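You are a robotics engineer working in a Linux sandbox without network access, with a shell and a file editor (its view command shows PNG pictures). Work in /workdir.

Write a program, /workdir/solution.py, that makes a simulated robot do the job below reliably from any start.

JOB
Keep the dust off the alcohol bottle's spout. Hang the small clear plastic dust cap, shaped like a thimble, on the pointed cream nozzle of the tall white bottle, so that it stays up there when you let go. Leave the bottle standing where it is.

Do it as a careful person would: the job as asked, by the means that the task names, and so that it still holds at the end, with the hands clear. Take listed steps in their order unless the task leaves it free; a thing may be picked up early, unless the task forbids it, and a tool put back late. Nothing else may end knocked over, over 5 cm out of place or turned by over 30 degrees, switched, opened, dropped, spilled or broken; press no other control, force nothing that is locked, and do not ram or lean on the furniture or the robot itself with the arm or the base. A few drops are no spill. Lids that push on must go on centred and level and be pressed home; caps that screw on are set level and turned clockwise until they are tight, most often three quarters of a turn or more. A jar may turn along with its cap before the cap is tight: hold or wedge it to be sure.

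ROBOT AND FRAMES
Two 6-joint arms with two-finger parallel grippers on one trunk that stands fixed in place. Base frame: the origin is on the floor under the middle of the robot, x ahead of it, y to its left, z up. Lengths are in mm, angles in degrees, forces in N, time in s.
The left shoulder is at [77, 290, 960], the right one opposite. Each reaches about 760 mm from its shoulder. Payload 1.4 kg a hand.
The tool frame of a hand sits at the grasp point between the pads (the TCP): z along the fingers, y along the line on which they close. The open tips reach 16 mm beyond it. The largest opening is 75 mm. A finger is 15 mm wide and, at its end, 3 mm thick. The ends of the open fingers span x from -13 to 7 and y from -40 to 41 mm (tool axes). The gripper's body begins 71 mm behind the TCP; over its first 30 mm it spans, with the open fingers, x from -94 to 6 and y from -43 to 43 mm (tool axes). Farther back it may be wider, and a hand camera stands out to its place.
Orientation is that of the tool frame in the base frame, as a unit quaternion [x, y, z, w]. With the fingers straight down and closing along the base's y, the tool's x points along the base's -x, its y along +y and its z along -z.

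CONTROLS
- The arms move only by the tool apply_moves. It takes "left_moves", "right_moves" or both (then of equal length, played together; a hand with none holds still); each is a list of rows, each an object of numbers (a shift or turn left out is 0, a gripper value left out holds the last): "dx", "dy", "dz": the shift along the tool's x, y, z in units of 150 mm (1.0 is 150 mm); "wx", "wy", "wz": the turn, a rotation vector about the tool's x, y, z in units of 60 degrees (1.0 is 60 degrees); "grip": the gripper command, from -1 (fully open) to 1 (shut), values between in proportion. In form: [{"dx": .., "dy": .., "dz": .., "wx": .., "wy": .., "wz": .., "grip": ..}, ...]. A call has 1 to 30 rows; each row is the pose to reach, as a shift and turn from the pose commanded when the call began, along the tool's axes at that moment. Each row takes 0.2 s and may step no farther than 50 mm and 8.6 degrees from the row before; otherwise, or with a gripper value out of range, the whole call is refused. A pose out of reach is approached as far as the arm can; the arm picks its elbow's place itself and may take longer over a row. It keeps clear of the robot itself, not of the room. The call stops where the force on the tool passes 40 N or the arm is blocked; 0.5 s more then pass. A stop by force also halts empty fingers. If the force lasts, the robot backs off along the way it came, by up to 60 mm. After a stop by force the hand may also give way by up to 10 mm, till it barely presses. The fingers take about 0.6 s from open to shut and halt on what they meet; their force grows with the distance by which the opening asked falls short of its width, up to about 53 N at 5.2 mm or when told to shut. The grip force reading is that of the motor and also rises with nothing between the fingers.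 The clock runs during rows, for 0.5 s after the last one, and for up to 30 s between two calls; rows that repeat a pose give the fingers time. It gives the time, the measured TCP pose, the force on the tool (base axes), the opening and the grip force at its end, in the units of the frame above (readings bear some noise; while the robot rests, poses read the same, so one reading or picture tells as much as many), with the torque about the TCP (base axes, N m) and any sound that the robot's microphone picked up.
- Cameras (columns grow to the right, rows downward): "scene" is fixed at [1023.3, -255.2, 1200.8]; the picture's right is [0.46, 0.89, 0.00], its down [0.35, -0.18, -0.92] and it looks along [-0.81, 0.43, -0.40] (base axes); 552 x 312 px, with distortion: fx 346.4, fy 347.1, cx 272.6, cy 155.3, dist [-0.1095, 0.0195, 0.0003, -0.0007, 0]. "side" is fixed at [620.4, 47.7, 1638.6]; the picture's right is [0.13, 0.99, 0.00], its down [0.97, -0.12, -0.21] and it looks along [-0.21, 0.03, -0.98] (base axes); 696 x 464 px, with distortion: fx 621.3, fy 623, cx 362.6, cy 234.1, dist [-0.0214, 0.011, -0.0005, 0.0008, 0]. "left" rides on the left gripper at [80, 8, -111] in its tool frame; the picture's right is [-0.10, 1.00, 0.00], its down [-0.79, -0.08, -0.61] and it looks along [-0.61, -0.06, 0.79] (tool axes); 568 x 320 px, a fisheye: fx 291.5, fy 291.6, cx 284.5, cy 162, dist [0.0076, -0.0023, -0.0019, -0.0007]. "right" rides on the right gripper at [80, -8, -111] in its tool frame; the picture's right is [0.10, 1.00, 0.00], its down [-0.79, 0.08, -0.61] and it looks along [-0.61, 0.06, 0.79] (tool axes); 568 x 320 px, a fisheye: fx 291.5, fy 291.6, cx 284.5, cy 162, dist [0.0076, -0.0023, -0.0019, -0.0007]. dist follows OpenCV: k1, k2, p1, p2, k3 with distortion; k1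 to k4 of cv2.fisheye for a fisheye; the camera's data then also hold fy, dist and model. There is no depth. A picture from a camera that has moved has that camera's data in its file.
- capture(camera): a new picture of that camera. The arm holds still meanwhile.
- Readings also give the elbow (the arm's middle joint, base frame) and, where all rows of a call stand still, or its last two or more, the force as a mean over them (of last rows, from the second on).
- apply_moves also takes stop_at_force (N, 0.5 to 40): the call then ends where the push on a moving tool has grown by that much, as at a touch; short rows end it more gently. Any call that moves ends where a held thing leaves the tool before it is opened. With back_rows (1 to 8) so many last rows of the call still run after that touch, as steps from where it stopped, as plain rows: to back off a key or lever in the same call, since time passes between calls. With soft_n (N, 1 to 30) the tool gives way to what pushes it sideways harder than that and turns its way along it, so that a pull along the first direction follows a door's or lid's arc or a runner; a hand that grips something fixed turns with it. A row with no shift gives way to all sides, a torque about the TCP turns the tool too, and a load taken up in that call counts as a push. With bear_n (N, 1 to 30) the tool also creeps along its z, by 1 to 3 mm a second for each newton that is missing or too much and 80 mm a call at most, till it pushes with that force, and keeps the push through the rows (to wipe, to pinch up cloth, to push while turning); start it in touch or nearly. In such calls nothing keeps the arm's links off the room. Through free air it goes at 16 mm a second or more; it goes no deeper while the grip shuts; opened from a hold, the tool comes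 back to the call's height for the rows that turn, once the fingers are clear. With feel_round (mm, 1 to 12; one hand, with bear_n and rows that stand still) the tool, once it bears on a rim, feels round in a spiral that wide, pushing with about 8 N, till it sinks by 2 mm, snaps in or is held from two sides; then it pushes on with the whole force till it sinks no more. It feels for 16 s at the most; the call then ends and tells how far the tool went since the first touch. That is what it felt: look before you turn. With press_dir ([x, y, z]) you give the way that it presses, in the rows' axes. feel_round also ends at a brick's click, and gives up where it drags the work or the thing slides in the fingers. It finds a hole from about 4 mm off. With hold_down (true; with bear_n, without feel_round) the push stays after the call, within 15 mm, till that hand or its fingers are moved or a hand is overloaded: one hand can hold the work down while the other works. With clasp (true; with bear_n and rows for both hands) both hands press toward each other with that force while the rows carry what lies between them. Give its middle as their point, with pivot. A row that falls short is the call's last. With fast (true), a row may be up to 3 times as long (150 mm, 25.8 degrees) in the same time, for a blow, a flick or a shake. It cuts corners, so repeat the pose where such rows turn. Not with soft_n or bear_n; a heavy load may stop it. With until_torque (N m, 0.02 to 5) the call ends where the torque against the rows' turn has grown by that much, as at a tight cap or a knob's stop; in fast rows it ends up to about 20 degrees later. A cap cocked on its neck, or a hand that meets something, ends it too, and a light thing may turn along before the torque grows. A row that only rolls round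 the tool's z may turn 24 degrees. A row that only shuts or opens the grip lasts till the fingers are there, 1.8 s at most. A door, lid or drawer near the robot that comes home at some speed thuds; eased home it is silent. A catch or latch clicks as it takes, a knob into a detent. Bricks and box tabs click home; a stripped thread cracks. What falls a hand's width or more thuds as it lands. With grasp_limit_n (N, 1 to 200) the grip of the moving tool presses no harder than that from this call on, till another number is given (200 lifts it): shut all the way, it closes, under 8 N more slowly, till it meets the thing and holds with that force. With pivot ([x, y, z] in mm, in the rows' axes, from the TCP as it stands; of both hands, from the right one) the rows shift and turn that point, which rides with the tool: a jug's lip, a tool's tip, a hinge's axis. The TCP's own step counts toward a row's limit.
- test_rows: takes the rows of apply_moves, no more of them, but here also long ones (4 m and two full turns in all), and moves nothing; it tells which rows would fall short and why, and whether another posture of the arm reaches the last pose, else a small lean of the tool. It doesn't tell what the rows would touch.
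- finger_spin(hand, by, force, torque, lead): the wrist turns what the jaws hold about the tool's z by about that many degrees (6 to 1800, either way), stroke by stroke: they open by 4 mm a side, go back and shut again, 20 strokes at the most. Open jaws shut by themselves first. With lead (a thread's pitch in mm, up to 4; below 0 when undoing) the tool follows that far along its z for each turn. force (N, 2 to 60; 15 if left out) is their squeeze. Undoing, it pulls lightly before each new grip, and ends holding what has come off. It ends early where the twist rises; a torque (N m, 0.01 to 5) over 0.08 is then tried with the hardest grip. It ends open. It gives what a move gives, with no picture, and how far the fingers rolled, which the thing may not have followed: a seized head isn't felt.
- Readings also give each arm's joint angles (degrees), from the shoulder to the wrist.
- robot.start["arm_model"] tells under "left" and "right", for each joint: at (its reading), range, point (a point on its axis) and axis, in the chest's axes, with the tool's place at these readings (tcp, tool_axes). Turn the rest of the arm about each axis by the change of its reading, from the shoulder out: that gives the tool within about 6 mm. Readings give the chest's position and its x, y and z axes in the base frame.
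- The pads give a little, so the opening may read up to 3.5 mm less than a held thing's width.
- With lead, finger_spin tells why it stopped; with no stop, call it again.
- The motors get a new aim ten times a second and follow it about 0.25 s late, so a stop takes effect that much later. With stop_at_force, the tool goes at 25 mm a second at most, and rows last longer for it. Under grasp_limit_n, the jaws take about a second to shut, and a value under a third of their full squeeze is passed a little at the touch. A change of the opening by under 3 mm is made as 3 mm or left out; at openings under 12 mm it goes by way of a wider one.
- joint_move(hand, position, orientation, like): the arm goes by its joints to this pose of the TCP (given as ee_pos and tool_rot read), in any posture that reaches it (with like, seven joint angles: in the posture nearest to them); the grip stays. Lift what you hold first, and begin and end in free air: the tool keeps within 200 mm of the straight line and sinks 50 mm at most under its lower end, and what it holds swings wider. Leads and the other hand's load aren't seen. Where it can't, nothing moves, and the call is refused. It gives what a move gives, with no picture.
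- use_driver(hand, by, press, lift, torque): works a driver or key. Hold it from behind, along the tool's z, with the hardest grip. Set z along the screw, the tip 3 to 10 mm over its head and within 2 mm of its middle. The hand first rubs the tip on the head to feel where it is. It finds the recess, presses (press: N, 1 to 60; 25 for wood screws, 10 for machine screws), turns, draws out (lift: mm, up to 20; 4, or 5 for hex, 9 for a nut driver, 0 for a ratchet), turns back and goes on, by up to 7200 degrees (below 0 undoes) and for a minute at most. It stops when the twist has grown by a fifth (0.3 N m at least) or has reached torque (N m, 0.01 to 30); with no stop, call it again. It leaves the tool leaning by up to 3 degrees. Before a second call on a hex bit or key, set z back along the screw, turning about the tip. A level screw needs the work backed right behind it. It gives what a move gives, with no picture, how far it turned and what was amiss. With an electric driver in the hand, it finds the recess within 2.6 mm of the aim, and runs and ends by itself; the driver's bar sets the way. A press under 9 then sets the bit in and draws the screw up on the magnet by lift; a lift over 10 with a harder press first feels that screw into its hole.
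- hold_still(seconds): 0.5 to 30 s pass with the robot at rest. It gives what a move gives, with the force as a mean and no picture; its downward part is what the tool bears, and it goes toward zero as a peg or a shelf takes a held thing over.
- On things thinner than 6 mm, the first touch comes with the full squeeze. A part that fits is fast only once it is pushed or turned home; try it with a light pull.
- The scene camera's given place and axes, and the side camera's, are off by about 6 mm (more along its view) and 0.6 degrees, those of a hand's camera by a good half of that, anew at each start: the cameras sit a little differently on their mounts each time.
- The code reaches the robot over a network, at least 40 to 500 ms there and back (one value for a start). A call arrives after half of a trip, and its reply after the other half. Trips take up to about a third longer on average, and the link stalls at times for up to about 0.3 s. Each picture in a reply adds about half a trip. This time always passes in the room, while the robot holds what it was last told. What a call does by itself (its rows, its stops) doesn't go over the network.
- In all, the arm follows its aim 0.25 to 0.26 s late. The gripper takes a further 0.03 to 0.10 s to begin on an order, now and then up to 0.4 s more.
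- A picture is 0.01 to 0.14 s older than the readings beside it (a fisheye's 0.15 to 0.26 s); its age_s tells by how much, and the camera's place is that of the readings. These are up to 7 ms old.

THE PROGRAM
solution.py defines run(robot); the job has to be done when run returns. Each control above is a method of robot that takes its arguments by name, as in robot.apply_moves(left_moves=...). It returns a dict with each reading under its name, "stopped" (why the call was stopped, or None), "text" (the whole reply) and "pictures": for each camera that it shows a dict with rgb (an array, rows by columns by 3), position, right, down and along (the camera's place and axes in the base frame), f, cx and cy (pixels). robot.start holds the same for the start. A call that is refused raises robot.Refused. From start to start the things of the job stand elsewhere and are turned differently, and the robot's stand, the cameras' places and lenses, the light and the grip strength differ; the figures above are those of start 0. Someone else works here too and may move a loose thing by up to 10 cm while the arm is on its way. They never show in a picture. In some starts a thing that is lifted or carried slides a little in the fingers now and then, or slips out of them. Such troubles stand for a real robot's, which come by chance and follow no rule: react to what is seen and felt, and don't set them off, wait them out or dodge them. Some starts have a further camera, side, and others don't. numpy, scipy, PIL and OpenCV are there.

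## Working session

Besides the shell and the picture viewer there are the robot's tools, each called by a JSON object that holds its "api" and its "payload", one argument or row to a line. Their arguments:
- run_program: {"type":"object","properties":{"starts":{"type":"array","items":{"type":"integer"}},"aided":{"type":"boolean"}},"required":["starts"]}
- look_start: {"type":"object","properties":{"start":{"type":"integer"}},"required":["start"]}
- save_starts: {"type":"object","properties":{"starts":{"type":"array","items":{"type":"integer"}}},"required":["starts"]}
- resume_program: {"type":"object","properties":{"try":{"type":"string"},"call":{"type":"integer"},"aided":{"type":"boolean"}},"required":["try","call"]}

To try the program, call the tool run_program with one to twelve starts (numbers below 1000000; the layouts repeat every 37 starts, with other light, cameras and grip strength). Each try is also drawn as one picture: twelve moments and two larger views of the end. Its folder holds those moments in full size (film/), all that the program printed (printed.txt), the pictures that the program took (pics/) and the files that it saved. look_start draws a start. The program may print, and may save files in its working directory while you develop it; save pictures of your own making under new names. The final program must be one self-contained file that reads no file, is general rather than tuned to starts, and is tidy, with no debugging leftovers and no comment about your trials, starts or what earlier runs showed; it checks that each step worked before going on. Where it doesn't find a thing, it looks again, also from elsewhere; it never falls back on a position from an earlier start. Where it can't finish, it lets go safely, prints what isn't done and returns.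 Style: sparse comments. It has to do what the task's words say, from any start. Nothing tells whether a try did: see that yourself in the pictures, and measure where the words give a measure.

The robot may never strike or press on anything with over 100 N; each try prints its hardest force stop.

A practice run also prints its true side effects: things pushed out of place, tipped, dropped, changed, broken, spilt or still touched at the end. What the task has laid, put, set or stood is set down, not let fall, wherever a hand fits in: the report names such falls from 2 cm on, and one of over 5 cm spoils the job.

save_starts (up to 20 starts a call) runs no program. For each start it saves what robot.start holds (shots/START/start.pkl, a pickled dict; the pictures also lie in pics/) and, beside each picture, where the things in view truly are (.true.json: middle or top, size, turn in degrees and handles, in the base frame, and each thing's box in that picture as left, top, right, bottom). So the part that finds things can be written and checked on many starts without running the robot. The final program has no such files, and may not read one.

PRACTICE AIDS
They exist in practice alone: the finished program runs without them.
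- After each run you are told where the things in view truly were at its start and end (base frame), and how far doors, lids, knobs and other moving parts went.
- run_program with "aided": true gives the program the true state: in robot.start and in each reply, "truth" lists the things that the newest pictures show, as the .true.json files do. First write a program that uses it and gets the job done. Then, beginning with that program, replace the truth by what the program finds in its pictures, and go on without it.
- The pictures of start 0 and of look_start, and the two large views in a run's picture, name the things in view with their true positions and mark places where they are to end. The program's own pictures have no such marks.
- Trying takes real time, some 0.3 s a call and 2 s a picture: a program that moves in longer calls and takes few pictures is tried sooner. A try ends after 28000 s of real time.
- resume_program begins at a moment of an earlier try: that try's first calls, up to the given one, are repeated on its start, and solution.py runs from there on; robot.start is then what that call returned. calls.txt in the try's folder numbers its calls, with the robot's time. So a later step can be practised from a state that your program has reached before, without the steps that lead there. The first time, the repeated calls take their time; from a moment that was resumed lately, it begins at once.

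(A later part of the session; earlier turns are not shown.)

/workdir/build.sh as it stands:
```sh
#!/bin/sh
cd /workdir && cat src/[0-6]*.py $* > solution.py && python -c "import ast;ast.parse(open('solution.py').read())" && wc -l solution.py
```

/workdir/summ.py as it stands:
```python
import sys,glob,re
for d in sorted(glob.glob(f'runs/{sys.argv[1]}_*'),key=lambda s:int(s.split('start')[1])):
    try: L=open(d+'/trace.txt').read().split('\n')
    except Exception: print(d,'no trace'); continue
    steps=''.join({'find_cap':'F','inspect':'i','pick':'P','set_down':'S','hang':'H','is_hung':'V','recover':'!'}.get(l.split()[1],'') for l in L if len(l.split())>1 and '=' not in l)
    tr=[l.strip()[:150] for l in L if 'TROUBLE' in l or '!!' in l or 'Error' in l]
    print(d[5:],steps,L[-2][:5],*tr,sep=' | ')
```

```bash
cd /workdir && export OMP_NUM_THREADS=1 && python summ.py 030; grep -H DROP runs/030_*/trace.txt; for s in 235127 464710; do grep -v "scene\]\|side\]\|caps_in\|bottle_in" runs/030_start$s/trace.txt | cut -c1-150 | awk '/DROP/{f=1} f' | head -45; echo; done
```

```text
030_start49317 | FiPSPH!V |   129 | 120      TROUBLE the cap is not in the hand
030_start100122 | FiPS!FiPSPSPHV |   243 | 65    TROUBLE the cap is not in the hand
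030_start235127 | FiPSPH!V |   129 | 120      TROUBLE the cap is not in the hand
030_start464710 | FiPS!FiPSPSPHV |   266 | 62    TROUBLE the cap is not in the hand
030_start542084 | FiPSPHV |   145
030_start963893 | FiPSPH!FiiPPHV |   187 | 101      !! heard: thud | 104      TROUBLE the cap is not in the hand
runs/030_start100122/trace.txt:   54    DROP {'n': 4, 'at': 3} [542.  -89.7 808.3]
runs/030_start235127/trace.txt:  115    DROP {'n': 13, 'at': 12} [563.5  43.5 919.6]
runs/030_start464710/trace.txt:   57    DROP {'n': 4, 'at': 3} [539.2 -94.3 807.5]
runs/030_start49317/trace.txt:  116    DROP {'n': 14, 'at': 13} [638.3 122.5 937. ]
runs/030_start542084/trace.txt:  133    DROP {'n': 15, 'at': 14} [559.  169.2 890.3]
runs/030_start963893/trace.txt:   98      DROP {'n': 12, 'at': 11} [559.6 168.2 950.2]
  115    DROP {'n': 13, 'at': 12} [563.5  43.5 919.6]
  120    [23 right] [563.4, 43.8, 919.7] 0.0 T cap ([568.0, 54.0, 879.0], 180, -172.0) bot [568.0, 54.0, 868.0]
  120      TROUBLE the cap is not in the hand
  120  recover 
  127  is_hung 
  129      [25 right] [488.7, 27.5, 953.1] 47.7 T cap ([568.0, 54.0, 879.0], 180, -172.0) bot [568.0, 54.0, 868.0]
  129    face_nozzle = view Pose([564.6  48.3 856.8] [0.05, 0.05, 1.0] 0.81)
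  129    see_nozzle = Pose([564.6  48.3 856.8] [0.05, 0.05, 1.0] 0.81) tint 0.078 flank 0.121
  129  is_hung = True

   57    DROP {'n': 4, 'at': 3} [539.2 -94.3 807.5]
   62    TROUBLE the cap is not in the hand
   62  recover 
   68  find_cap 
   74    inspect 
   84      [15 right] [509.9, -140.9, 862.0] 47.8 T cap ([524.0, -125.0, 761.0], 88, 150.0) bot [619.0, 167.0, 868.0]
   84      cap_near = Pose([ 522.2 -124.   768.3] [0.42, 0.91, 0.05] 1.46)
   84    inspect = True
   84  pick 
   94    [18 right] [483.1, -107.1, 815.0] 47.8 T cap ([524.0, -125.0, 761.0], 88, 150.0) bot [619.0, 167.0, 868.0]
   94    cap_near = Pose([ 516.5 -116.7  767.2] [0.44, 0.9, 0.02] 1.74)
  103      [19 right] [496.2, -107.5, 796.8] 47.8 T cap ([524.0, -125.0, 761.0], 88, 150.0) bot [619.0, 167.0, 868.0]
  103    track = Pose([ 516.7 -117.5  766.1] [0.49, 0.87, -0.01] 0.94) 0.0778897299137032
  108      [20 right] [511.7, -115.3, 774.7] 47.8 T cap ([521.0, -123.0, 761.0], 88, 150.0) bot [619.0, 167.0, 868.0]
  108    track = Pose([ 514.8 -116.7  765.4] [0.5, 0.87, 0.03] 0.79) 0.022930106874218932
  111    grip 34.0 Pose([4.3 0.  8.9] [-0.0, 1.0, -0.0] 0.00)
  113    grip 34.0 Pose([4.3 0.  8.9] [-0.0, 1.0, -0.0] 0.00)
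  113  [21 right] [480.5, -97.1, 822.4] 34.0 T cap ([490.0, -107.0, 808.0], 89, 150.0) bot [619.0, 167.0, 868.0]
  113  see_held = Pose([483.  -99.1 812.3] [0.47, 0.88, -0.01] 0.79)
  113  set_down Plan(0.95 right [538.3 -98.1 770.8] h-38 t42)
  132    let_go at [541.4 -96.1 773.9] aim [538.3 -98.1 758.8]
  138  pick 
  146    [25 right] [516.0, -133.1, 826.1] 48.1 T cap ([554.0, -108.0, 761.0], 88, 141.0) bot [619.0, 167.0, 868.0]
  146    cap_near = Pose([ 552.1 -112.7  768.7] [0.6, 0.79, 0.05] 1.40)
  157      [26 right] [536.7, -132.8, 798.3] 48.1 T cap ([554.0, -108.0, 761.0], 88, 141.0) bot [619.0, 167.0, 868.0]
  157    track = Pose([ 552.3 -110.5  766. ] [0.6, 0.79, 0.08] 1.07) 0.23907767198937244
  161      [27 right] [545.3, -118.8, 773.6] 48.1 T cap ([554.0, -108.0, 761.0], 88, 141.0) bot [619.0, 167.0, 868.0]
  161    track = Pose([ 552.9 -108.7  764.4] [0.6, 0.79, 0.09] 1.01) 0.09923971389619038
  166    grip 20.0 Pose([-1.2  0.  15.6] [-0.71, -0.0, 0.7] 0.00)
  167    grip 20.0 Pose([-1.2  0.  15.6] [-0.71, -0.0, 0.7] 0.00)
  167  [28 right] [524.0, -150.1, 822.3] 20.0 T cap ([532.0, -138.0, 809.0], 88, 140.0) bot [619.0, 167.0, 868.0]
  167  see_held = Pose([ 532.4 -140.7  812.7] [0.61, 0.79, 0.08] 0.66)
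  167  set_down Plan(0.95 right [540.9 -94.1 780. ] h-90 t-38)
  186    let_go at [546.5 -90.5 788.3] aim [540.9 -94.1 768. ]
  192  pick 
  204    [32 left] [516.2, -56.9, 836.4] 48.1 T cap ([552.0, -84.0, 767.0], 180, 35.0) bot [619.0, 167.0, 868.0]
  204    cap_near = Pose([543.7 -90.  780.9] [0.0, -0.08, -1.0] 1.73)
  219      [33 left] [526.9, -75.0, 812.6] 48.1 T cap ([552.0, -84.0, 767.0], 180, 35.0) bot [619.0, 167.0, 868.0]
  219    track = Pose([543.8 -87.9 780.3] [0.02, -0.09, -1.0] 1.00) 0.0584391030361262
  230      [34 left] [539.1, -84.1, 789.7] 48.1 T cap ([552.0, -84.0, 767.0], 180, 35.0) bot [619.0, 167.0, 868.0]
  230    track = Pose([544.9 -87.6 778.7] [0.0, -0.09, -1.0] 1.03) 0.060009094368084895
  234    grip 20.2 Pose([ 3.6  0.  12.3] [0.7, -0.0, 0.71] 0.00)
  236    grip 20.2 Pose([ 3.6  0.  12.3] [0.7, -0.0, 0.71] 0.00)
  236  [35 left] [513.0, -61.1, 838.5] 20.2 T cap ([523.0, -62.0, 815.0], 180, 35.0) bot [619.0, 167.0, 868.0]
  236  see_held = Pose([518.2 -65.  826.3] [0.01, -0.07, -1.0] 0.87)
```

```bash
cd /workdir && ./build.sh && wc -l solution.py && awk 'length>120' solution.py | wc -l && grep -n "#" solution.py | head -80; ls; ls src
```

```text
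1083 solution.py
1083 solution.py
0
20:# ---------------------------------------------------------------- kinematics
108:# ---------------------------------------------------------------- motion
110:# A fading shake of the command frees the joints from their friction, so they rest on the aim.
204:# ---------------------------------------------------------------- pictures
312:        # The halves of a ring seen edge-on lie on one line, which must not count twice.
399:# ---------------------------------------------------------------- finding
403:CAP_PASSES, CAP_SCATTERS = np.array([0.435, 0.48, 0.525]), np.array([0.127, 0.15, 0.179])  # of red, green, blue
466:    glare = 0.14 * (view.white.min() > 1.95)  # overexposure washes the tint out
526:        labels[np.isin(labels, labels[:3])] = 0  # white that reaches in from the robot's side is an arm
558:# ---------------------------------------------------------------- planning
562:DROOP = 12 * UP  # the hand hangs about this much lower than it reads
571:TIGHT = 0.02  # options with no more merit than this are a last resort
666:    # A cap that cannot be stood up next is at least turned toward the good way: its mouth away from the robot.
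708:# ---------------------------------------------------------------- the job
717:        self.cap = None  # the cap's pose on the bench
718:        self.held = None  # the cap's pose in the tool frame
719:        self.way_back = None  # the plan that returns the held cap to where it was taken
720:        self.bare_cone = None  # the tint of the uncovered nozzle; set while the cap may be on it
721:        self.bottle_seen = {}  # where each fixed camera last showed the bottle
734:    # ---- getting about
773:    # ---- looking for things
852:    # ---- handling the cap
861:        return pose, ahead.score - turned.score + 0.05 * pose.axis[2]  # the outline leans toward "mouth down"
899:        # The cap tapers, so the jaws stand wider if they have it by the end with the mouth.
1007:        # A nozzle inside the cap is seen through one wall; one before it through none, one behind it through two.
an1.py
build.sh
cam.py
capset.pkl
crop2.py
crops.py
dev.py
dirset.pkl
exp1.py
exp2.py
exp3.py
exp4.py
exp5.py
exp6.py
exp7.py
finger.pkl
hand2.py
kin.py
mont.py
pics
reach.py
rows.pkl
runs
sh2.py
sh3.py
shots
show.py
sol_v1.py
solution.py
src
src_v1
src_v2
start0
sub.py
summ.py
t_app.py
t_arm.py
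t_bare.py
t_bare2.py
t_cal.py
t_cal2.py
t_cal3.py
t_col.py
t_col2.py
t_col3.py
t_col4.py
t_col5.py
t_dep.py
t_dir.py
t_dir2.py
t_endon.py
t_endon2.py
t_endon3.py
t_expo.py
t_far.py
t_flip.py
t_gap.py
t_h3.py
t_hb.py
t_held.py
t_hung.py
t_hung2.py
t_in.py
t_lab.py
t_look.py
t_map.py
t_marg.py
t_near.py
t_near2.py
t_neg.py
t_new.py
t_plan.py
t_prof.py
t_reach.py
t_reach2.py
t_rel.py
t_scale.py
t_set.py
t_shape.py
t_tips.py
t_tips2.py
t_tips3.py
t_tips4.py
t_tips5.py
t_way.py
t_way2.py
t_way3.py
t_why.py
t_zoom.py
tab.py
view
00_head.py
10_arm.py
20_hand.py
30_view.py
35_fit.py
40_find.py
50_plan.py
60_job.py
90_dev.py
91_mat.py
92_probe.py
93_turn.py
94_drop.py
95_moved.py
96_mode.py
97_scene.py
```

```bash
cd /workdir && sed -n 1,420p solution.py
```

```text
"""Hang the clear dust cap on the nozzle of the alcohol bottle.

A hand cannot turn a lying cap mouth down over the bottle in one go, so the cap is first stood up on the bench and
grasped anew. Each grasp and the way down onto the nozzle are steered by the hand's own camera, in which the
outlines of cap and nozzle are fitted. A cap's axis points from its closed end to its mouth.
"""
from collections import namedtuple
from contextlib import suppress
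from itertools import chain, combinations

import cv2
import numpy as np
from scipy import ndimage
from scipy.spatial.transform import Rotation

UP = np.array([0.0, 0.0, 1.0])
JOINTS = [0, 1, 3, 4, 5, 6]


# ---------------------------------------------------------------- kinematics

def unit(v):
    return v / np.linalg.norm(v, axis=-1, keepdims=True)


def turn(vector_deg):
    return Rotation.from_rotvec(vector_deg, degrees=True).as_matrix()


def level(heading):
    h = np.radians(heading)
    return np.stack([np.cos(h), np.sin(h), 0 * h], -1)


def heading_of(v):
    return np.degrees(np.arctan2(v[..., 1], v[..., 0]))


def wrap(deg):
    return (deg + 180) % 360 - 180


def attitude(heading, tilt):
    """Tool axes with level jaws and the fingers swung from straight down toward the heading."""
    heading, tilt = np.broadcast_arrays(np.asarray(heading, float), np.radians(tilt))
    s, c = np.sin(tilt)[..., None], np.cos(tilt)[..., None]
    ahead = level(heading)
    return np.stack([-c * ahead - s * UP, level(heading + 90), s * ahead - c * UP], -1)


class Arm:
    """Kinematics of one arm: a base turn, three parallel pitch joints, wrist yaw and roll."""

    def __init__(self, start, side):
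        model = start["arm_model"][side]
        chest, origin = np.array(start["chest axes"]).T, np.array(start["chest position"])
        self.at = np.array(model["at"])[JOINTS]
        self.limits = np.array(model["range"])[JOINTS]
        self.points = np.array(model["point"])[JOINTS] @ chest.T + origin
        self.axes = unit(np.array(model["axis"])[JOINTS] @ chest.T)
        self.tcp = chest @ model["tcp"] + origin
        self.tool = Rotation.from_matrix(chest @ np.array(model["tool_axes"]).T).as_matrix()
        self.base = self.points[0] * [1, 1, 0]
        wrist = self.points[5] + self.axes[5] * ((self.points[4] - self.points[5]) @ self.axes[5])
        self.wrist = (wrist - self.tcp) @ self.tool
        self.heading = heading_of(wrist - self.base)
        knots = np.vstack([self.points[1:4], wrist]) - self.base
        knots = knots @ level(self.heading) - 1j * knots[:, 2]
        self.shoulder, self.links = knots[0], np.diff(knots)
        self.yaw, self.roll = self._wrist_angles(self.heading, self.tool)[1:]

    @staticmethod
    def _wrist_angles(heading, R):
        normal, z = level(heading + 90), R[..., 2]
        pitch = np.sum(z * level(heading), -1) - 1j * z[..., 2]
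        yaw = np.degrees(np.arcsin(np.clip(np.sum(z * normal, -1), -1, 1)))
        roll = np.degrees(np.arctan2(np.sum(R[..., 0] * normal, -1), np.sum(R[..., 1] * normal, -1)))
        return pitch / np.abs(pitch), yaw, roll

    def joints(self, p, R):
        """Joint angles for tool poses, and the room left: degrees to a joint's limit, 3 mm steps to full stretch."""
        w = p + R @ self.wrist - self.base
        heading = heading_of(w)
        pitch, yaw, roll = self._wrist_angles(heading, R)
        l1, l2, l3 = np.abs(self.links)
        span = np.hypot(w[..., 0], w[..., 1]) - 1j * w[..., 2] - l3 * pitch - self.shoulder
        bend = np.arccos(np.clip((np.abs(span) ** 2 - l1 ** 2 - l2 ** 2) / (2 * l1 * l2), -1, 1))
        upper = span / (l1 + l2 * np.exp(1j * bend))
        swing = [np.angle(a / b, deg=True) for a, b in zip((upper, upper * np.exp(1j * bend), pitch), self.links)]
        yaw_sign = np.sign(np.cross(self.axes[4], self.tool[:, 2]) @ self.axes[1])
        q = self.at + wrap(np.stack([
            np.sign(self.axes[0, 2]) * (heading - self.heading),
            swing[0], swing[1] - swing[0], swing[2] - swing[1],
            yaw_sign * (yaw - self.yaw),
            np.sign(self.axes[5] @ self.tool[:, 2]) * (roll - self.roll)], -1))
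        q[..., 5] = wrap(q[..., 5])
        room = np.minimum(q - self.limits[:, 0], self.limits[:, 1] - q).min(-1)
        return q, np.minimum(room, (l1 + l2 - 2 - np.abs(span)) / 3)

    def pose(self, q):
        p, R = self.tcp, self.tool
        for j in range(5, -1, -1):
            r = turn(self.axes[j] * (q[j] - self.at[j]))
            p, R = self.points[j] + r @ (p - self.points[j]), r @ R
        return p, R


# ---------------------------------------------------------------- motion

# A fading shake of the command frees the joints from their friction, so they rest on the aim.
SHAKE = np.outer([1.6, -1.5, 1.4, -1.3, 1.2, -1.1, 1.0, -0.9, 0.8, -0.7, 0.5, 0],
                 [0.35, 1.0, -0.8, -0.55, 0.5, 0.35])
FULL_OPENING, OPENING = 75.0, 48.0


class Trouble(Exception):
    """A step did not work out."""


class Hand:
    def __init__(self, robot, side):
        self.robot, self.side = robot, side
        self.arm = Arm(robot.start, side)
        self._read(robot.start)
        self.aim = self.p, self.R
        self.sag = np.zeros(3)

    def _read(self, reply):
        self.p = np.array(reply[self.side + "_ee_pos"])
        self.R = Rotation.from_quat(reply[self.side + "_tool_rot"]).as_matrix()
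        self.width = reply[self.side + "_width"]

    def play(self, poses, opening=None, **options):
        path = [self.aim]
        for p, R in poses:
            p0, R0 = path[-1]
            w = Rotation.from_matrix(R @ R0.T).as_rotvec(degrees=True)
            n = int(max(np.linalg.norm(p - p0) / 48, np.linalg.norm(w) / 8.2)) + 1
            path += [(p0 + (p - p0) * k / n, turn(w * k / n) @ R0) for k in range(1, n + 1)]
        for first in range(1, len(path), 30):
            p0, R0 = self.aim
            rows = []
            for p, R in path[first:first + 30]:
                step = np.r_[(p - p0) @ R0 / 150, Rotation.from_matrix(R0.T @ R).as_rotvec(degrees=True) / 60]
                rows.append(dict(zip(("dx", "dy", "dz", "wx", "wy", "wz"), step.tolist())))
                if opening is not None:
                    rows[-1]["grip"] = float(1 - 2 * opening / FULL_OPENING)
            try:
                reply = self.robot.apply_moves(**{self.side + "_moves": rows}, **options)
            except self.robot.Refused as refusal:
                raise Trouble(f"a move was refused: {refusal}") from refusal
            self._read(reply)
            self.aim = p, R
            if reply["stopped"] or "out of reach" in reply["text"]:
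                self.aim = self.p, self.R
                raise Trouble(f"the {self.side} hand stopped: {reply['stopped'] or 'out of reach'}")

    def grip(self, opening, rows=4, **options):
        self.play([self.aim] * rows, opening, **options)

    def _line(self, p, R, step):
        p0, R0 = self.aim
        w = Rotation.from_matrix(R @ R0.T).as_rotvec(degrees=True)
        n = int(max(np.linalg.norm(p - p0) / step, np.linalg.norm(w) / 5)) + 1
        return [(p0 + (p - p0) * k / n, turn(w * k / n) @ R0) for k in range(1, n + 1)]

    def _shake(self, p, R):
        q = self.arm.joints(p, R)[0]
        return [self.arm.pose(q + dq) for dq in SHAKE]

    def reset_aim(self):
        """After an interrupted move the commanded pose is unknown; it is where the arm comes to rest."""
        self.play(self._shake(*self.aim))
        self.aim, self.sag = (self.p, self.R), np.zeros(3)

    def move(self, p, step=20):
        self.play(self._line(p + self.sag, self.aim[1], step))

    def settle(self, p, R):
        """Go straight to a pose and come to rest on it precisely."""
        for _ in range(3):
            self.play(self._line(p + self.sag, R, 12) + self._shake(p + self.sag, R))
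            miss = p - self.p
            self.sag = np.clip(self.sag + 0.6 * miss, -8, 8)
            if np.linalg.norm(miss) < 2:
                return
        if np.linalg.norm(miss) > 15:
            raise Trouble(f"the {self.side} hand does not get to its place")

    def arc(self, start, goal):
        """The poses on the way between two others when the joints turn evenly."""
        q0, q1 = self.arm.joints(*start)[0], self.arm.joints(*goal)[0]
        n = int(max(np.abs(q1 - q0).max() / 7, np.linalg.norm(goal[0] - start[0]) / 28)) + 2
        steps = np.arange(1, n + 1) / n
        return [self.arm.pose(q0 + (q1 - q0) * k) for k in (1 - np.cos(np.pi * steps)) / 4 + steps / 2]

    def raised(self, p, R, height):
        """The pose brought up to a height, and drawn in as far as the reach demands."""
        inward = unit((self.arm.base - p) * [1, 1, 0])
        places = np.r_[p[:2], max(p[2], height)] + np.arange(0, 200, 10)[:, None] * inward
        return places[np.argmax(np.minimum(self.arm.joints(places, R)[1], 4))], R


# ---------------------------------------------------------------- pictures

Pose = namedtuple("Pose", "origin axis score")


def blur(image, sigma):
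    return cv2.GaussianBlur(image, (0, 0), sigma)


def sample(image, uv):
    flat = np.float32(uv).reshape(-1, uv.shape[-2], 2)
    return cv2.remap(image, flat, None, cv2.INTER_LINEAR).reshape(uv.shape[:-1] + image.shape[2:])


class View:
    """A picture with its camera, and a field that holds the direction and clarity of its edges."""

    def __init__(self, picture):
        self.origin = np.array(picture["position"], float)
        u, _, vt = np.linalg.svd(np.array([picture[k] for k in ("right", "down", "along")], float))
        self.axes = u @ vt
        self.focal = np.array([picture["f"], picture.get("fy", picture["f"])])
        self.centre = np.array([picture["cx"], picture["cy"]])
        self.lens = np.r_[picture.get("dist", []), np.zeros(5)]
        self.fisheye = picture.get("model") == "fisheye"
        self.colour = smooth = blur(np.float32(picture["rgb"]) / 128, 0.6)
        self.size = np.array(smooth.shape[1::-1])
        light = smooth.min(-1)
        self.white = np.median(smooth[light >= np.percentile(light, 88)], 0)
        dx, dy = (cv2.Scharr(smooth, -1, i, 1 - i) / 32 for i in (1, 0))
        self.energy = blur((dx * dx + dy * dy).sum(-1), 0.6)
        field = blur(np.dstack([(dx * dx - dy * dy).sum(-1), 2 * (dx * dy).sum(-1)]), 0.6)
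        floor = 4 * np.percentile(self.energy, 25) + 1e-5
        self.edges = field / (0.5 * self.energy + 0.5 * blur(self.energy, 2.0) + floor)[..., None]
        self._softened = {}

    def softened(self, sigma):
        if sigma not in self._softened:
            self._softened[sigma] = blur(self.edges, sigma)
        return self._softened[sigma]

    def _distort(self, a, b):
        k, r2 = self.lens, a * a + b * b
        if self.fisheye:
            r = np.sqrt(r2) + 1e-9
            t = np.arctan(r)
            t2 = t * t
            g = t * (1 + t2 * (k[0] + t2 * (k[1] + t2 * (k[2] + t2 * k[3])))) / r
            return np.stack([a * g, b * g], -1)
        r2 = np.minimum(r2, 2)
        g = 1 + r2 * (k[0] + r2 * (k[1] + r2 * k[4]))
        return np.stack([a * g + 2 * k[2] * a * b + k[3] * (r2 + 2 * a * a),
                         b * g + 2 * k[3] * a * b + k[2] * (r2 + 2 * b * b)], -1)

    def project(self, points):
        c = (points - self.origin) @ self.axes.T
        depth = np.maximum(c[..., 2], 1.0)
        return self._distort(c[..., 0] / depth, c[..., 1] / depth) * self.focal + self.centre

    def on_level(self, uv, height):
        """Where the rays through these pixels meet a level plane."""
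        seen = (uv - self.centre) / self.focal
        ab = seen
        for _ in range(25):
            ab = ab + seen - self._distort(ab[..., 0], ab[..., 1])
        rays = ab @ self.axes[:2] + self.axes[2]
        return self.origin + rays * ((height - self.origin[2]) / np.minimum(rays[..., 2:], -1e-3))

    def shows(self, points, margin=0):
        uv = self.project(points)
        return np.all((uv >= margin) & (uv <= self.size - 1 - margin), -1)


class Shape:
    """A body of revolution: walls (height and radius at both ends) and rings (height, radius, half arc)."""

    def __init__(self, walls, rings, spacing, scale=1.0):
        rows = []
        for h0, r0, h1, r1 in walls:
            n = int(np.ceil((h1 - h0) / spacing))
            for k in (np.arange(n) + 0.5) / n:
                rows += [(h0 + k * (h1 - h0), r0 + k * (r1 - r0), (r1 - r0) / (h1 - h0), side, 0, (h1 - h0) / n, 0)
                         for side in (-1, 1)]
        for h, r, arc in rings:
            length = 2 * np.radians(arc) * r
            n = int(np.ceil(length / spacing))
            rows += [(h, r, 0, 0, np.radians(arc) * (2 * k - 1), length / n, arc == 180)
                     for k in (np.arange(n) + 0.5) / n]
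        self.h, self.r, self.slope, self.side, self.angle, self.length, self.whole = np.array(rows).T
        self.h, self.r = scale * self.h, scale * self.r

    def outline(self, view, origin, axis):
        """Pixels along the outline, and the piece of line that each stands for, as a complex number."""
        origin, axis = origin[..., None, :], axis[..., None, :]
        eye = view.origin - origin
        along = np.sum(eye * axis, -1)
        front = eye - along[..., None] * axis
        distance = np.linalg.norm(front, axis=-1) + 1e-6
        front = front / distance[..., None]
        across = np.cross(axis, front)
        graze = (self.r + self.slope * (along - self.h)) / distance
        angle = np.where(self.side, self.side * np.arccos(np.clip(graze, -1, 1)), self.angle)
        c, s = np.cos(angle)[..., None], np.sin(angle)[..., None]
        radial = c * front + s * across
        points = origin + self.h[:, None] * axis + self.r[:, None] * radial
        tangent = np.where(self.side[:, None], axis + self.slope[:, None] * radial, c * across - s * front)
        uv = view.project(points)
        piece = (view.project(points + 0.1 * tangent) - uv) @ [10, 10j]
        # The halves of a ring seen edge-on lie on one line, which must not count twice.
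        gap = 2 * self.r * np.abs(along - self.h) * view.focal[0] / np.sum(eye ** 2, -1)
        share = np.where(self.whole, np.clip(gap / 6, 0.5, 1), (self.side == 0) | (np.abs(graze) < 1))
        return uv, piece * self.length * share

    def pattern(self, view, origin, axis):
        """Pixels along the outline, and the weighted edge field that is expected there."""
        uv, piece = self.outline(view, origin, axis)
        length = np.abs(piece) + 1e-9
        expected = -piece ** 2 / length / length.sum(-1, keepdims=True)
        return uv, np.stack([expected.real, expected.imag], -1)

    def share_shown(self, view, pose):
        uv, piece = self.outline(view, pose.origin, pose.axis)
        return np.average(np.all((uv >= 0) & (uv < view.size), -1), weights=np.abs(piece))

    def match(self, view, origin, axis, edges=None):
        uv, expected = self.pattern(view, origin, axis)
        return np.sum(sample(view.edges if edges is None else edges, uv) * expected, (-1, -2))

    def fit(self, view, origin, axis, shift, lean):
        """The pose that suits the picture best, near a guess: within about shift (mm: right, down, away)
        and lean (degrees: up, sideways)."""
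        ray = unit(origin - view.origin)
        right = unit(np.cross(view.axes[1], ray))
        moves = np.array([right, np.cross(ray, right), ray]) * np.broadcast_to(shift, 3)[:, None]
        leans = np.linalg.svd([axis, 1e-3 * UP])[2][1:] * np.radians(np.broadcast_to(lean, 2))[:, None]
        pixels = np.linalg.norm(moves[0]) * view.focal[0] / np.linalg.norm(origin - view.origin)
        noise = np.random.default_rng(0)
        tries = noise.normal(size=(int(np.clip(25 * pixels ** 2, 400, 6000)), 5)) * [1, 1, 0.7, 0.6, 0.6]
        for softness, jitter in zip(np.geomspace(2.0, 0.5, 10), np.geomspace(0.06, 0.004, 10)):
            origins, axes = origin + tries[:, :3] @ moves, unit(axis + tries[:, 3:] @ leans)
            scores = self.match(view, origins, axes, view.softened(softness))
            order = np.argsort(0.004 * np.sum(tries ** 2, 1) - scores)[:24]
            best = tries[order]
            steps = best[noise.integers(24, size=(2, 300))]
            tries = np.vstack([best, best[noise.integers(12, size=300)] + 0.6 * (steps[0] - steps[1])
                               + noise.normal(size=(300, 5)) * jitter])
        return Pose(origins[order[0]], axes[order[0]], scores[order[0]])

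    def search(self, view, placings, region):
        """The best pose in each tile of the picture; placings lists the heights and axes to try."""
        found, edges = [], view.softened(1.2)
        heights, axes = np.array([p[0] for p in placings]), np.array([p[1] for p in placings])
        tile = np.mgrid[-8:8:1.6, -8:8:1.6].reshape(2, -1).T
        pixels = np.mgrid[8:view.size[0]:16, 8:view.size[1]:16].reshape(2, -1).T
        places = view.on_level(pixels[:, None], heights[:, None])
        inside = region(places[:, 0])
        for pixel, origins in zip(pixels[inside], places[inside]):
            uv, expected = self.pattern(view, origins, axes)
            scores = np.einsum("tpnc,pnc->tp", sample(edges, uv + tile[:, None, None]), expected)
            t, p = np.unravel_index(scores.argmax(), scores.shape)
            found.append(Pose(view.on_level(pixel + tile[t], heights[p]), axes[p], scores[t, p]))
        return found


class Fingers(Shape):
    """The outline of the two open fingers as their own camera sees it."""

    CORNERS = np.array([[-28, 0, -14.7], [-4.7, 0, 15.3], [5.9, 0, 15.4],
                        [6.6, 2.2, 15.6], [5.6, 8, -10.8], [5.1, 16.2, -29.1]])

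    def __init__(self, hand):
        line = np.linspace(self.CORNERS[:-1], self.CORNERS[1:], 9) + [0, hand.width / 2, 0]
        both = np.concatenate([line, line * [1, -1, 1]], 1) @ hand.R.T
        self.starts, self.ends = both[:-1].reshape(-1, 3), both[1:].reshape(-1, 3)

    def outline(self, view, origin, axis):
        a, b = (view.project(origin[..., None, :] + points) for points in (self.starts, self.ends))
        return (a + b) / 2, (b - a) @ [1, 1j]


def mount_error(view, hand):
    """How far a hand's camera truly sits from its given place, in its own axes."""
    pose = Fingers(hand).fit(view, hand.p, UP, [4, 4, 9], 0)
    return view.axes @ (hand.p - pose.origin) * (pose.score > 0.75)


CAP_LENGTH, CAP_RADIUS = 34.0, 10.6
CAP = Shape([(-16, 9.83, 16, 10.75)], [(-16.75, 9.8, 180), (16.83, 10.6, 180)], 2.0)
NECK = [(-30, 19.3, -24, 18.1), (-24, 18.1, -20, 14.9), (-20, 14.9, -16, 12.1),
        (-13, 12.1, -2, 12.1), (4, 6.55, 25, 2.3)]
NECK_RINGS = [(-14, 11.9, 70), (-1.05, 11.4, 60), (0, 7.35, 70), (27, 2.1, 60)]
NOZZLE = Shape([(-42, 19.5, -30, 19.3)] + NECK, NECK_RINGS, 1.5, scale=0.957)
BOTTLE = Shape([(-107, 19.5, -30, 19.5)] + NECK, [(-109, 19, 80)] + NECK_RINGS, 3.0)


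# ---------------------------------------------------------------- finding

BENCH = 750.0
COLLAR = BENCH + 112
CAP_PASSES, CAP_SCATTERS = np.array([0.435, 0.48, 0.525]), np.array([0.127, 0.15, 0.179])  # of red, green, blue
OPPONENTS = np.array([[1 / 3, 1 / 3, 1 / 3], [-1, 0, 1], [-0.5, 1, -0.5]])
FLOOR_PLAN = np.dstack(np.meshgrid(np.arange(330, 800, 5.0), np.arange(-400, 400, 5.0), BENCH, indexing="ij"))


def on_bench(p):
    return (p[..., 0] > 330) & (p[..., 0] < 830) & (np.abs(p[..., 1]) < 450)


def score_of(pose):
    return pose.score


def foremost(poses, count):
    best = []
    for pose in sorted(poses, key=score_of, reverse=True):
        if len(best) < count and all(np.linalg.norm(pose.origin - b.origin) > 15 for b in best):
            best.append(pose)
```

```bash
cd /workdir && sed -n 420,760p solution.py
```

```text
            best.append(pose)
    return best


def colour_step(colour, ground):
    return np.log((colour + 0.1) / (ground + 0.1)) @ OPPONENTS.T


def tint(view, pose):
    """From 0 to 1, how well the inside of the outline looks like its surroundings seen through the cap;
    and how much more plastic shows at the closed end than at the mouth."""
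    ray = unit(pose.origin - view.origin)
    across = unit(np.cross(pose.axis, ray))
    along = np.cross(ray, across)
    angle = np.linspace(0, 2 * np.pi, 24, endpoint=False)[:, None]
    half = (pose.axis @ along) * CAP_LENGTH / 2 + abs(pose.axis @ ray) * CAP_RADIUS
    x, y = np.clip(1.3 * np.cos(angle), -1, 1) * across, np.clip(1.3 * np.sin(angle), -1, 1) * along
    rings = (view.project(pose.origin + x * (CAP_RADIUS + d) + y * (half + d)) for d in (-5, 4))
    inner, outer = (ndimage.median_filter(sample(view.colour, uv) / view.white, (5, 1), mode="wrap") for uv in rings)
    seen = colour_step(inner, outer)
    expected = colour_step((CAP_PASSES * outer ** 2.2 + CAP_SCATTERS) ** (1 / 2.2), outer)
    tolerance = [0.2, 0.05, 0.015] + 0.3 * np.abs(expected)
    with_cap, without = (np.exp(-np.sum((miss / tolerance) ** 2, -1)) for miss in (seen - expected, seen))
    wall = np.median(expected / tolerance, 0)
    ends, grounds = (colour_step(ring[18], ring[6]) / np.median(tolerance, 0) for ring in (inner, outer))
    plain = abs(pose.axis @ ray) * np.exp(-grounds @ grounds / 3)
    return np.mean(with_cap * (1 - without)), plain * np.clip(ends @ wall / (wall @ wall + 0.1), -0.8, 0.8)


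def caps_in(view, region=on_bench, count=6, heights=(15,), last_axis=0 * UP):
    """The likeliest poses of the cap, scored by outline and tint, less any slant against the bench."""
    placings = [(BENCH + z, level(h)) for z in heights for h in np.arange(0, 180, 15.0)]
    placings += [(BENCH + z + 6, -UP) for z in heights]
    rough = foremost(CAP.search(view, placings, region), 100)
    caps = []
    for guess in foremost([p._replace(score=p.score + tint(view, p)[0]) for p in rough], count):
        first = CAP.fit(view, guess.origin, guess.axis, [2.5, 2.5, 14], [3.5, 7])
        pose = max((CAP.fit(view, first.origin, way * first.axis, [1, 1, 6], 3) for way in (1, -1)),
                   key=lambda pose: pose.score + 0.18 * tint(view, pose)[1] + 0.025 * pose.axis @ last_axis)
        slant = min(abs(pose.axis[2]), np.linalg.norm(pose.axis[:2]))
        caps.append(pose._replace(score=pose.score + tint(view, pose)[0] - 3 * max(slant - 0.17, 0)))
    return foremost(caps, count)


def cap_near(view, place, radius, last_axis=0 * UP):
    """The cap in a close view. The bench must show through it, the more clearly if it lies otherwise than before."""
    glare = 0.14 * (view.white.min() > 1.95)  # overexposure washes the tint out
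    for cap in caps_in(view, lambda p: np.linalg.norm(p - place, axis=-1) < radius, 5, (16, 6, 26, 36), last_axis):
        as_before = abs(cap.axis @ last_axis) > 0.9 and np.linalg.norm((cap.origin - place)[:2]) < 30
        if cap.score + glare > 0.95 and tint(view, cap)[0] + glare > (0.15 if as_before else 0.3):
            return cap
    return None


def resting(pose, view=None):
    """The cap's pose set straight on the bench; with a view, along that camera's line of sight."""
    stands = abs(pose.axis[2]) > 0.7
    height = BENCH + (CAP_LENGTH / 2 if stands else CAP_RADIUS)
    origin = view.on_level(view.project(pose.origin), height) if view else np.r_[pose.origin[:2], height]
    return Pose(origin, unit(pose.axis * ([0, 0, 1] if stands else [1, 1, 0])), pose.score)


def bottle_in(view, least):
    """The middle of the top of the bottle's collar, if the bottle matches at least this well."""
    guesses = foremost(BOTTLE.search(view, [(COLLAR, UP)], on_bench), 4)
    pose = max((BOTTLE.fit(view, g.origin, UP, [3, 3, 20], 2) for g in guesses), key=score_of, default=None)
    if pose is None or pose.score < least:
        return None
    foot = view.on_level(view.project(pose.origin - 109 * pose.axis), COLLAR - 109)
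    return np.r_[(pose.origin[:2] + foot[:2]) / 2, COLLAR]


def blueness(view, nozzle, heights, offsets):
    across = unit(np.cross(nozzle.axis, nozzle.origin - view.origin))
    h, x = (grid.reshape(-1, 1) for grid in np.meshgrid(heights, offsets))
    colour = sample(view.colour, view.project(nozzle.origin + h * nozzle.axis + x * across)) + 0.05
    return np.log(colour[:, 2] / colour[:, 0])


def cone_tint(view, nozzle):
    """How much bluer the cone is than its collar; each wall of the cap in front of it adds about 0.11."""
    return (np.median(blueness(view, nozzle, range(12, 21), (-1, 0, 1)))
            - np.median(blueness(view, nozzle, range(-13, -7), (-4, 0, 4))))


def flank_tint(view, nozzle):
    """How much bluer the background is just beside the tip than a cap's width farther out."""
    return np.median(blueness(view, nozzle, range(18, 32), (-7, 7)) - blueness(view, nozzle, range(18, 32), (-14, 14)))


class Bench:
    """Where the bottle stands, and which parts of the bench are known to be free."""

    def __init__(self):
        self.bottle = None
        self.bare = np.zeros(FLOOR_PLAN.shape[:2], bool)
        self.mat = self.bare.copy()
        self.add(self.bare)

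    def survey(self, view):
        rays = (view.origin - FLOOR_PLAN) / (view.origin[2] - BENCH)
        uv, shown = view.project(FLOOR_PLAN), view.shows(FLOOR_PLAN) & (np.linalg.norm(rays, axis=-1) < 3.3)
        shade = np.log((sample(view.colour, uv) + 0.1) / (view.white + 0.1))
        plain = sample(blur(view.energy, 1.0), uv) < 1.2e-3
        white = shown & plain & (shade.mean(-1) > -0.3) & (np.ptp(shade, axis=-1) < 0.1)
        labels = ndimage.label(ndimage.binary_opening(white, iterations=2))[0]
        labels[np.isin(labels, labels[:3])] = 0  # white that reaches in from the robot's side is an arm
        behind_bottle = np.min([self.bottle_gap(FLOOR_PLAN + h * rays) for h in range(0, 140, 8)], 0) < 12
        self.mat |= shown & (shade[..., 2] - shade[..., 0] > 0.4) | behind_bottle
        self.add(labels == 1 + np.argmax(np.bincount(labels.ravel(), minlength=2)[1:]))

    def add(self, bare):
        self.bare |= bare
        in_front = np.cumsum(self.bare.sum(1) > 10)[:, None] == 0
        things = ndimage.binary_opening(~(self.bare | self.mat | in_front), iterations=3)
        self.bare_width = 5 * ndimage.distance_transform_edt(ndimage.binary_closing(self.bare, iterations=3))
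        self.open_width = 5 * ndimage.distance_transform_edt(~things)

    @staticmethod
    def _at(widths, points):
        cells = np.moveaxis((points - FLOOR_PLAN[0, 0])[..., :2] / 5, -1, 0)
        return ndimage.map_coordinates(widths, cells.reshape(2, -1), order=1, mode="nearest").reshape(cells.shape[1:])

    def bare_around(self, points):
        """How far the plain white top extends round these points."""
        return self._at(self.bare_width, points)

    def open_around(self, points):
        """How far these points are from anything that stands on the bench or the mat."""
        return self._at(self.open_width, points)

    def bottle_gap(self, points):
        offset = points - self.bottle
        across = np.hypot(offset[..., 0], offset[..., 1])
        return np.minimum(np.hypot(across, np.maximum(offset[..., 2] + 30, 0)) - 20,
                          np.hypot(across, np.maximum(offset[..., 2] - 20, 0)) - 12)


# ---------------------------------------------------------------- planning

Plan = namedtuple("Plan", "merit hand p R")
NOZZLE_LENGTH, LEAD_IN = 26.0, 52.0
DROOP = 12 * UP  # the hand hangs about this much lower than it reads
GRASP = np.array([0.0, 0.0, 8.0])
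CAMERA = np.array([80.0, 0.0, -111.0])
KNUCKLES = np.array([-80.0, 0.0, -62.0])
HAND_BALLS = np.array([[0, 0, 8, 18], [-44, 0, -100, 55], [-44, 0, -160, 45], [-44, 0, -220, 55],
                       [80, 0, -115, 22], [40, 0, -150, 14]]
                      + [[x, side * y, z, r] for side in (-1, 1) for x, y, z, r in
                         ((-3, 24, 8, 8), (-14, 32, -22, 14), (-30, 36, -50, 20), (-70, 34, -66, 22),
                          (-8, 30, -82, 21))], float)
TIGHT = 0.02  # options with no more merit than this are a last resort
LAY, STAND, HANG = 0, 2, 4


def hand_gap(p, R, bench):
    balls = p[..., None, :] + HAND_BALLS[:, :3] @ np.swapaxes(R, -1, -2)
    return (bench.bottle_gap(balls) - HAND_BALLS[:, 3]).min(-1)


def reach(hand, p, R):
    """Below 0 where the arm cannot take a pose, 1 where it does so with room to spare."""
    return np.minimum((hand.arm.joints(p + DROOP, R)[1] - 2) / 14, 1)


def lead_in(p, R, height):
    """The place this high on the slanting way down to p."""
    return p + height * (UP - R[..., 2] * [1, 1, 0])


def ease(hand, p, R, bench):
    """Like reach, for a pose at the bench and the way down to it, with the room left for hand and camera."""
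    camera = p + R @ CAMERA
    room = np.where(camera[..., 2] < BENCH + 70, (bench.open_around(camera) - 15) / 30, 1)
    for place in (p, lead_in(p, R, LEAD_IN)):
        gap = hand_gap(place, R, bench)
        room = np.minimum.reduce([room, reach(hand, place, R), np.maximum((gap - 18) / 40, TIGHT * (gap - 6) / 12)])
    return room


def best_plan(hand, merit, p, R):
    k = np.unravel_index(np.argmax(merit), merit.shape)
    return Plan(merit[k], hand, np.broadcast_to(p, merit.shape + (3,))[k], np.broadcast_to(R, merit.shape + (3, 3))[k])


def worth(room, cost):
    """Merit of an option: between 0 and 1 where there is room for it, else negative."""
    return np.where(room > 0, room * np.exp(-cost), room - 10)


def grasp_place(cap, R):
    """The TCP for a grasp: a little above the cap's middle and, along the pads, toward its closed end."""
    lengthwise = np.sum(cap.axis * R[..., 1], -1, keepdims=True) * R[..., 1]
    return cap.origin + (2 + 2 * abs(cap.axis[..., 2:])) * UP - 4 * (cap.axis - lengthwise) * [1, 1, 0] - R @ GRASP


def plan_look(hand, target, bench):
    turns, tilts, distances = np.meshgrid(np.arange(-45, 46, 15), np.arange(12, 50, 6), [220, 260, 310])
    headings = heading_of(target - hand.arm.base) + turns
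    R, ray = attitude(headings, tilts), attitude(headings, tilts + 20)[..., 2]
    p = target - distances[..., None] * ray - R @ CAMERA
    sight = np.min([bench.bottle_gap(target - d * ray) for d in (40, 80, 120, 160)], 0) / 25
    below = np.minimum(bench.open_around(p), bench.open_around(p + R @ CAMERA))
    room = np.minimum.reduce([reach(hand, p, R), (hand_gap(p, R, bench) - 20) / 40, np.maximum(sight, 0.1),
                              np.maximum(below - 10, p[..., 2] - BENCH - 115) / 20])
    return best_plan(hand, worth(room, tilts / 60 + abs(turns) / 150 + (distances - 220) / 150), p, R)


def upright_tilt(axis):
    """The tilt of the hand at which a cap, held with this axis, has its mouth straight down."""
    return np.degrees(np.arctan2(axis[0], axis[2]))


def plan_hang(hand, centre, upright, bottle):
    turns, tilts = np.meshgrid(np.arange(-30, 31, 10), np.arange(38, 66, 2))
    R = attitude(heading_of(bottle - hand.arm.base) + turns, tilts)
    p = bottle + (NOZZLE_LENGTH + CAP_LENGTH / 2 + 10) * UP - R @ centre
    skew = abs(tilts - upright)
    room = np.where(skew < 12, reach(hand, p, R), -1)
    return best_plan(hand, worth(room, (skew / 9) ** 2 + abs(turns) / 100 + abs(tilts - 45) / 40), p, R)


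def plan_set_down(hand, hands, centre, axis, tilt, bench):
    """A free spot for the held cap, from which it is easy to pick up for the next step."""
    spots = FLOOR_PLAN[::3, ::3][bench.bare_width[::3, ::3] > 25][:, None]
    if not len(spots):
        return Plan(-np.inf, hand, None, None)
    R = attitude(np.arange(-180, 180, 7.5), tilt)
    axes = R @ axis
    stands = axes[0, 2] < -0.7
    cap = Pose(spots + (CAP_LENGTH / 2 if stands else CAP_RADIUS) * UP, -UP if stands else axes, 0)
    p = cap.origin - R @ centre
    room = np.minimum(ease(hand, p, R, bench), (bench.bare_around(spots) - 20) / 60)
    if tilt < 0:
        room = np.minimum(room, (bench.bare_around(p + R @ KNUCKLES) - 10) / 50)
    onward = -np.inf
    for other in hands:
        R_next = attitude(heading_of(spots - other.arm.base if stands else axes), 46)
        if stands:
            then = max(plan_hang(other, GRASP, t, bench.bottle).merit for t in (45, 54))
        else:
            then = plan_set_down(other, hands, GRASP, level(0.0) @ attitude(0, 46), -38, bench).merit
        onward = np.maximum(onward, np.minimum(ease(other, grasp_place(cap, R_next), R_next, bench), 2 * then))
    cost = np.linalg.norm(p - hand.p, axis=-1) / 1500
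    if stands:
        return best_plan(hand, worth(np.minimum(room, onward), cost), p, R)
    # A cap that cannot be stood up next is at least turned toward the good way: its mouth away from the robot.
    return best_plan(hand, worth(room, cost - np.log(np.maximum(onward, 0.05 * np.exp(2 * axes[:, 0] - 2)))), p, R)


def plan_put(hand, hands, centre, axis, bench):
    """What to do with the held cap: hang it, or else stand it up, or else lay it down a better way round."""
    if abs(axis[1]) > 0.7:
        return LAY, plan_set_down(hand, hands, centre, axis, 42, bench)
    upright = upright_tilt(axis)
    plan = plan_hang(hand, centre, upright, bench.bottle)
    if plan.merit > 0:
        return HANG, plan
    if -56 < upright < 62:
        plan = plan_set_down(hand, hands, centre, axis, np.clip(upright, -38, 52), bench)
        if plan.merit > 0:
            return STAND, plan
    tilts = np.clip(wrap(upright + np.array([-90, 90])), -28, 48)
    tilt = tilts[np.argmin(np.abs((attitude(0, tilts) @ axis)[:, 2]))]
    return LAY, plan_set_down(hand, hands, centre, axis, tilt, bench)


def plan_pick(hand, hands, cap, bench):
    """The grasp that leaves the least to do: by the cap's sides, or by its ends if it lies crosswise."""
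    if abs(cap.axis[2]) > 0.7:
        ahead, turns = heading_of(cap.origin - hand.arm.base), np.arange(-60, 61, 10.0)
        options = [(ahead + turns, tilt, abs(turns) / 100) for tilt in (45, 49, 53, 38)]
    else:
        options = [(np.array([heading_of(cap.axis) + way]), tilt, way % 180 / 200)
                   for way in (0, 180, 90, 270) for tilt in (46, 42, 38, 25, 10)]
    plans = []
    for headings, tilt, cost in options:
        R = attitude(headings, tilt)
        p = grasp_place(cap, R)
        plan = best_plan(hand, worth(ease(hand, p, R, bench), cost + abs(tilt - 45) / 40), p, R)
        if plan.merit > 0:
            step, put = plan_put(hand, hands, (cap.origin - plan.p) @ plan.R, cap.axis @ plan.R, bench)
            merit = np.sqrt(plan.merit * put.merit) + step * (plan.merit > TIGHT) if put.merit > 0 else -1
            plan = plan._replace(merit=merit)
        plans.append(plan)
    return max(plans, key=lambda plan: plan.merit)


# ---------------------------------------------------------------- the job

class Job:
    def __init__(self, robot):
        self.robot = robot
        self.hands = [Hand(robot, side) for side in ("right", "left")]
        self.hand = self.hands[0]
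        self.cameras = [name for name in ("side", "scene") if name in robot.start["pictures"]]
        self.bench = Bench()
        self.cap = None  # the cap's pose on the bench
        self.held = None  # the cap's pose in the tool frame
        self.way_back = None  # the plan that returns the held cap to where it was taken
        self.bare_cone = None  # the tint of the uncovered nozzle; set while the cap may be on it
        self.bottle_seen = {}  # where each fixed camera last showed the bottle
        self.rejected = []
        self.misses = 0
        self.mounts = {}
        for hand in self.hands:
            self.mounts[hand.side] = mount_error(self.view(hand.side), hand)

    def view(self, camera=None):
        camera = camera or self.hand.side
        view = View(self.robot.capture(camera=camera)["pictures"][camera])
        view.origin += self.mounts.get(camera, np.zeros(3)) @ view.axes
        return view

    # ---- getting about

    def route(self, hand, goal):
        """Straight on where the way is short and clear of bottle and bench, else over the top."""
        def lowest(p, R):
            return (p[2] + HAND_BALLS[:, :3] @ R[2] - HAND_BALLS[:, 3]).min()

        def gap(p, R):
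            return np.inf if self.bench.bottle is None else hand_gap(p - DROOP, R, self.bench)

        up, over = hand.raised(*hand.aim, COLLAR + 90), hand.raised(*goal, COLLAR + 90)
        room = min(45, gap(*hand.aim) - 3, gap(*goal) - 3)
        floor = min(BENCH + 70, lowest(*hand.aim) - 5, lowest(*goal) - 5)
        near = np.linalg.norm((goal[0] - hand.aim[0])[:2]) < 130
        for stops in [[], [over], [up]] * int(near) + [[up, over]]:
            stops = [hand.aim, *stops, goal]
            path = [pose for a, b in zip(stops, stops[1:]) for pose in hand.arc(a, b)]
            if all(gap(*pose) >= room and lowest(*pose) >= floor for pose in path):
                break
        return path

    def park(self, hand):
        outward = np.sign(hand.arm.base[1]) * 15.0
        p = hand.arm.base + 250 * level(outward) + (BENCH + 280) * UP
        if np.linalg.norm(hand.aim[0] - p) > 20:
            hand.play(self.route(hand, (p, attitude(outward, 10))))
```

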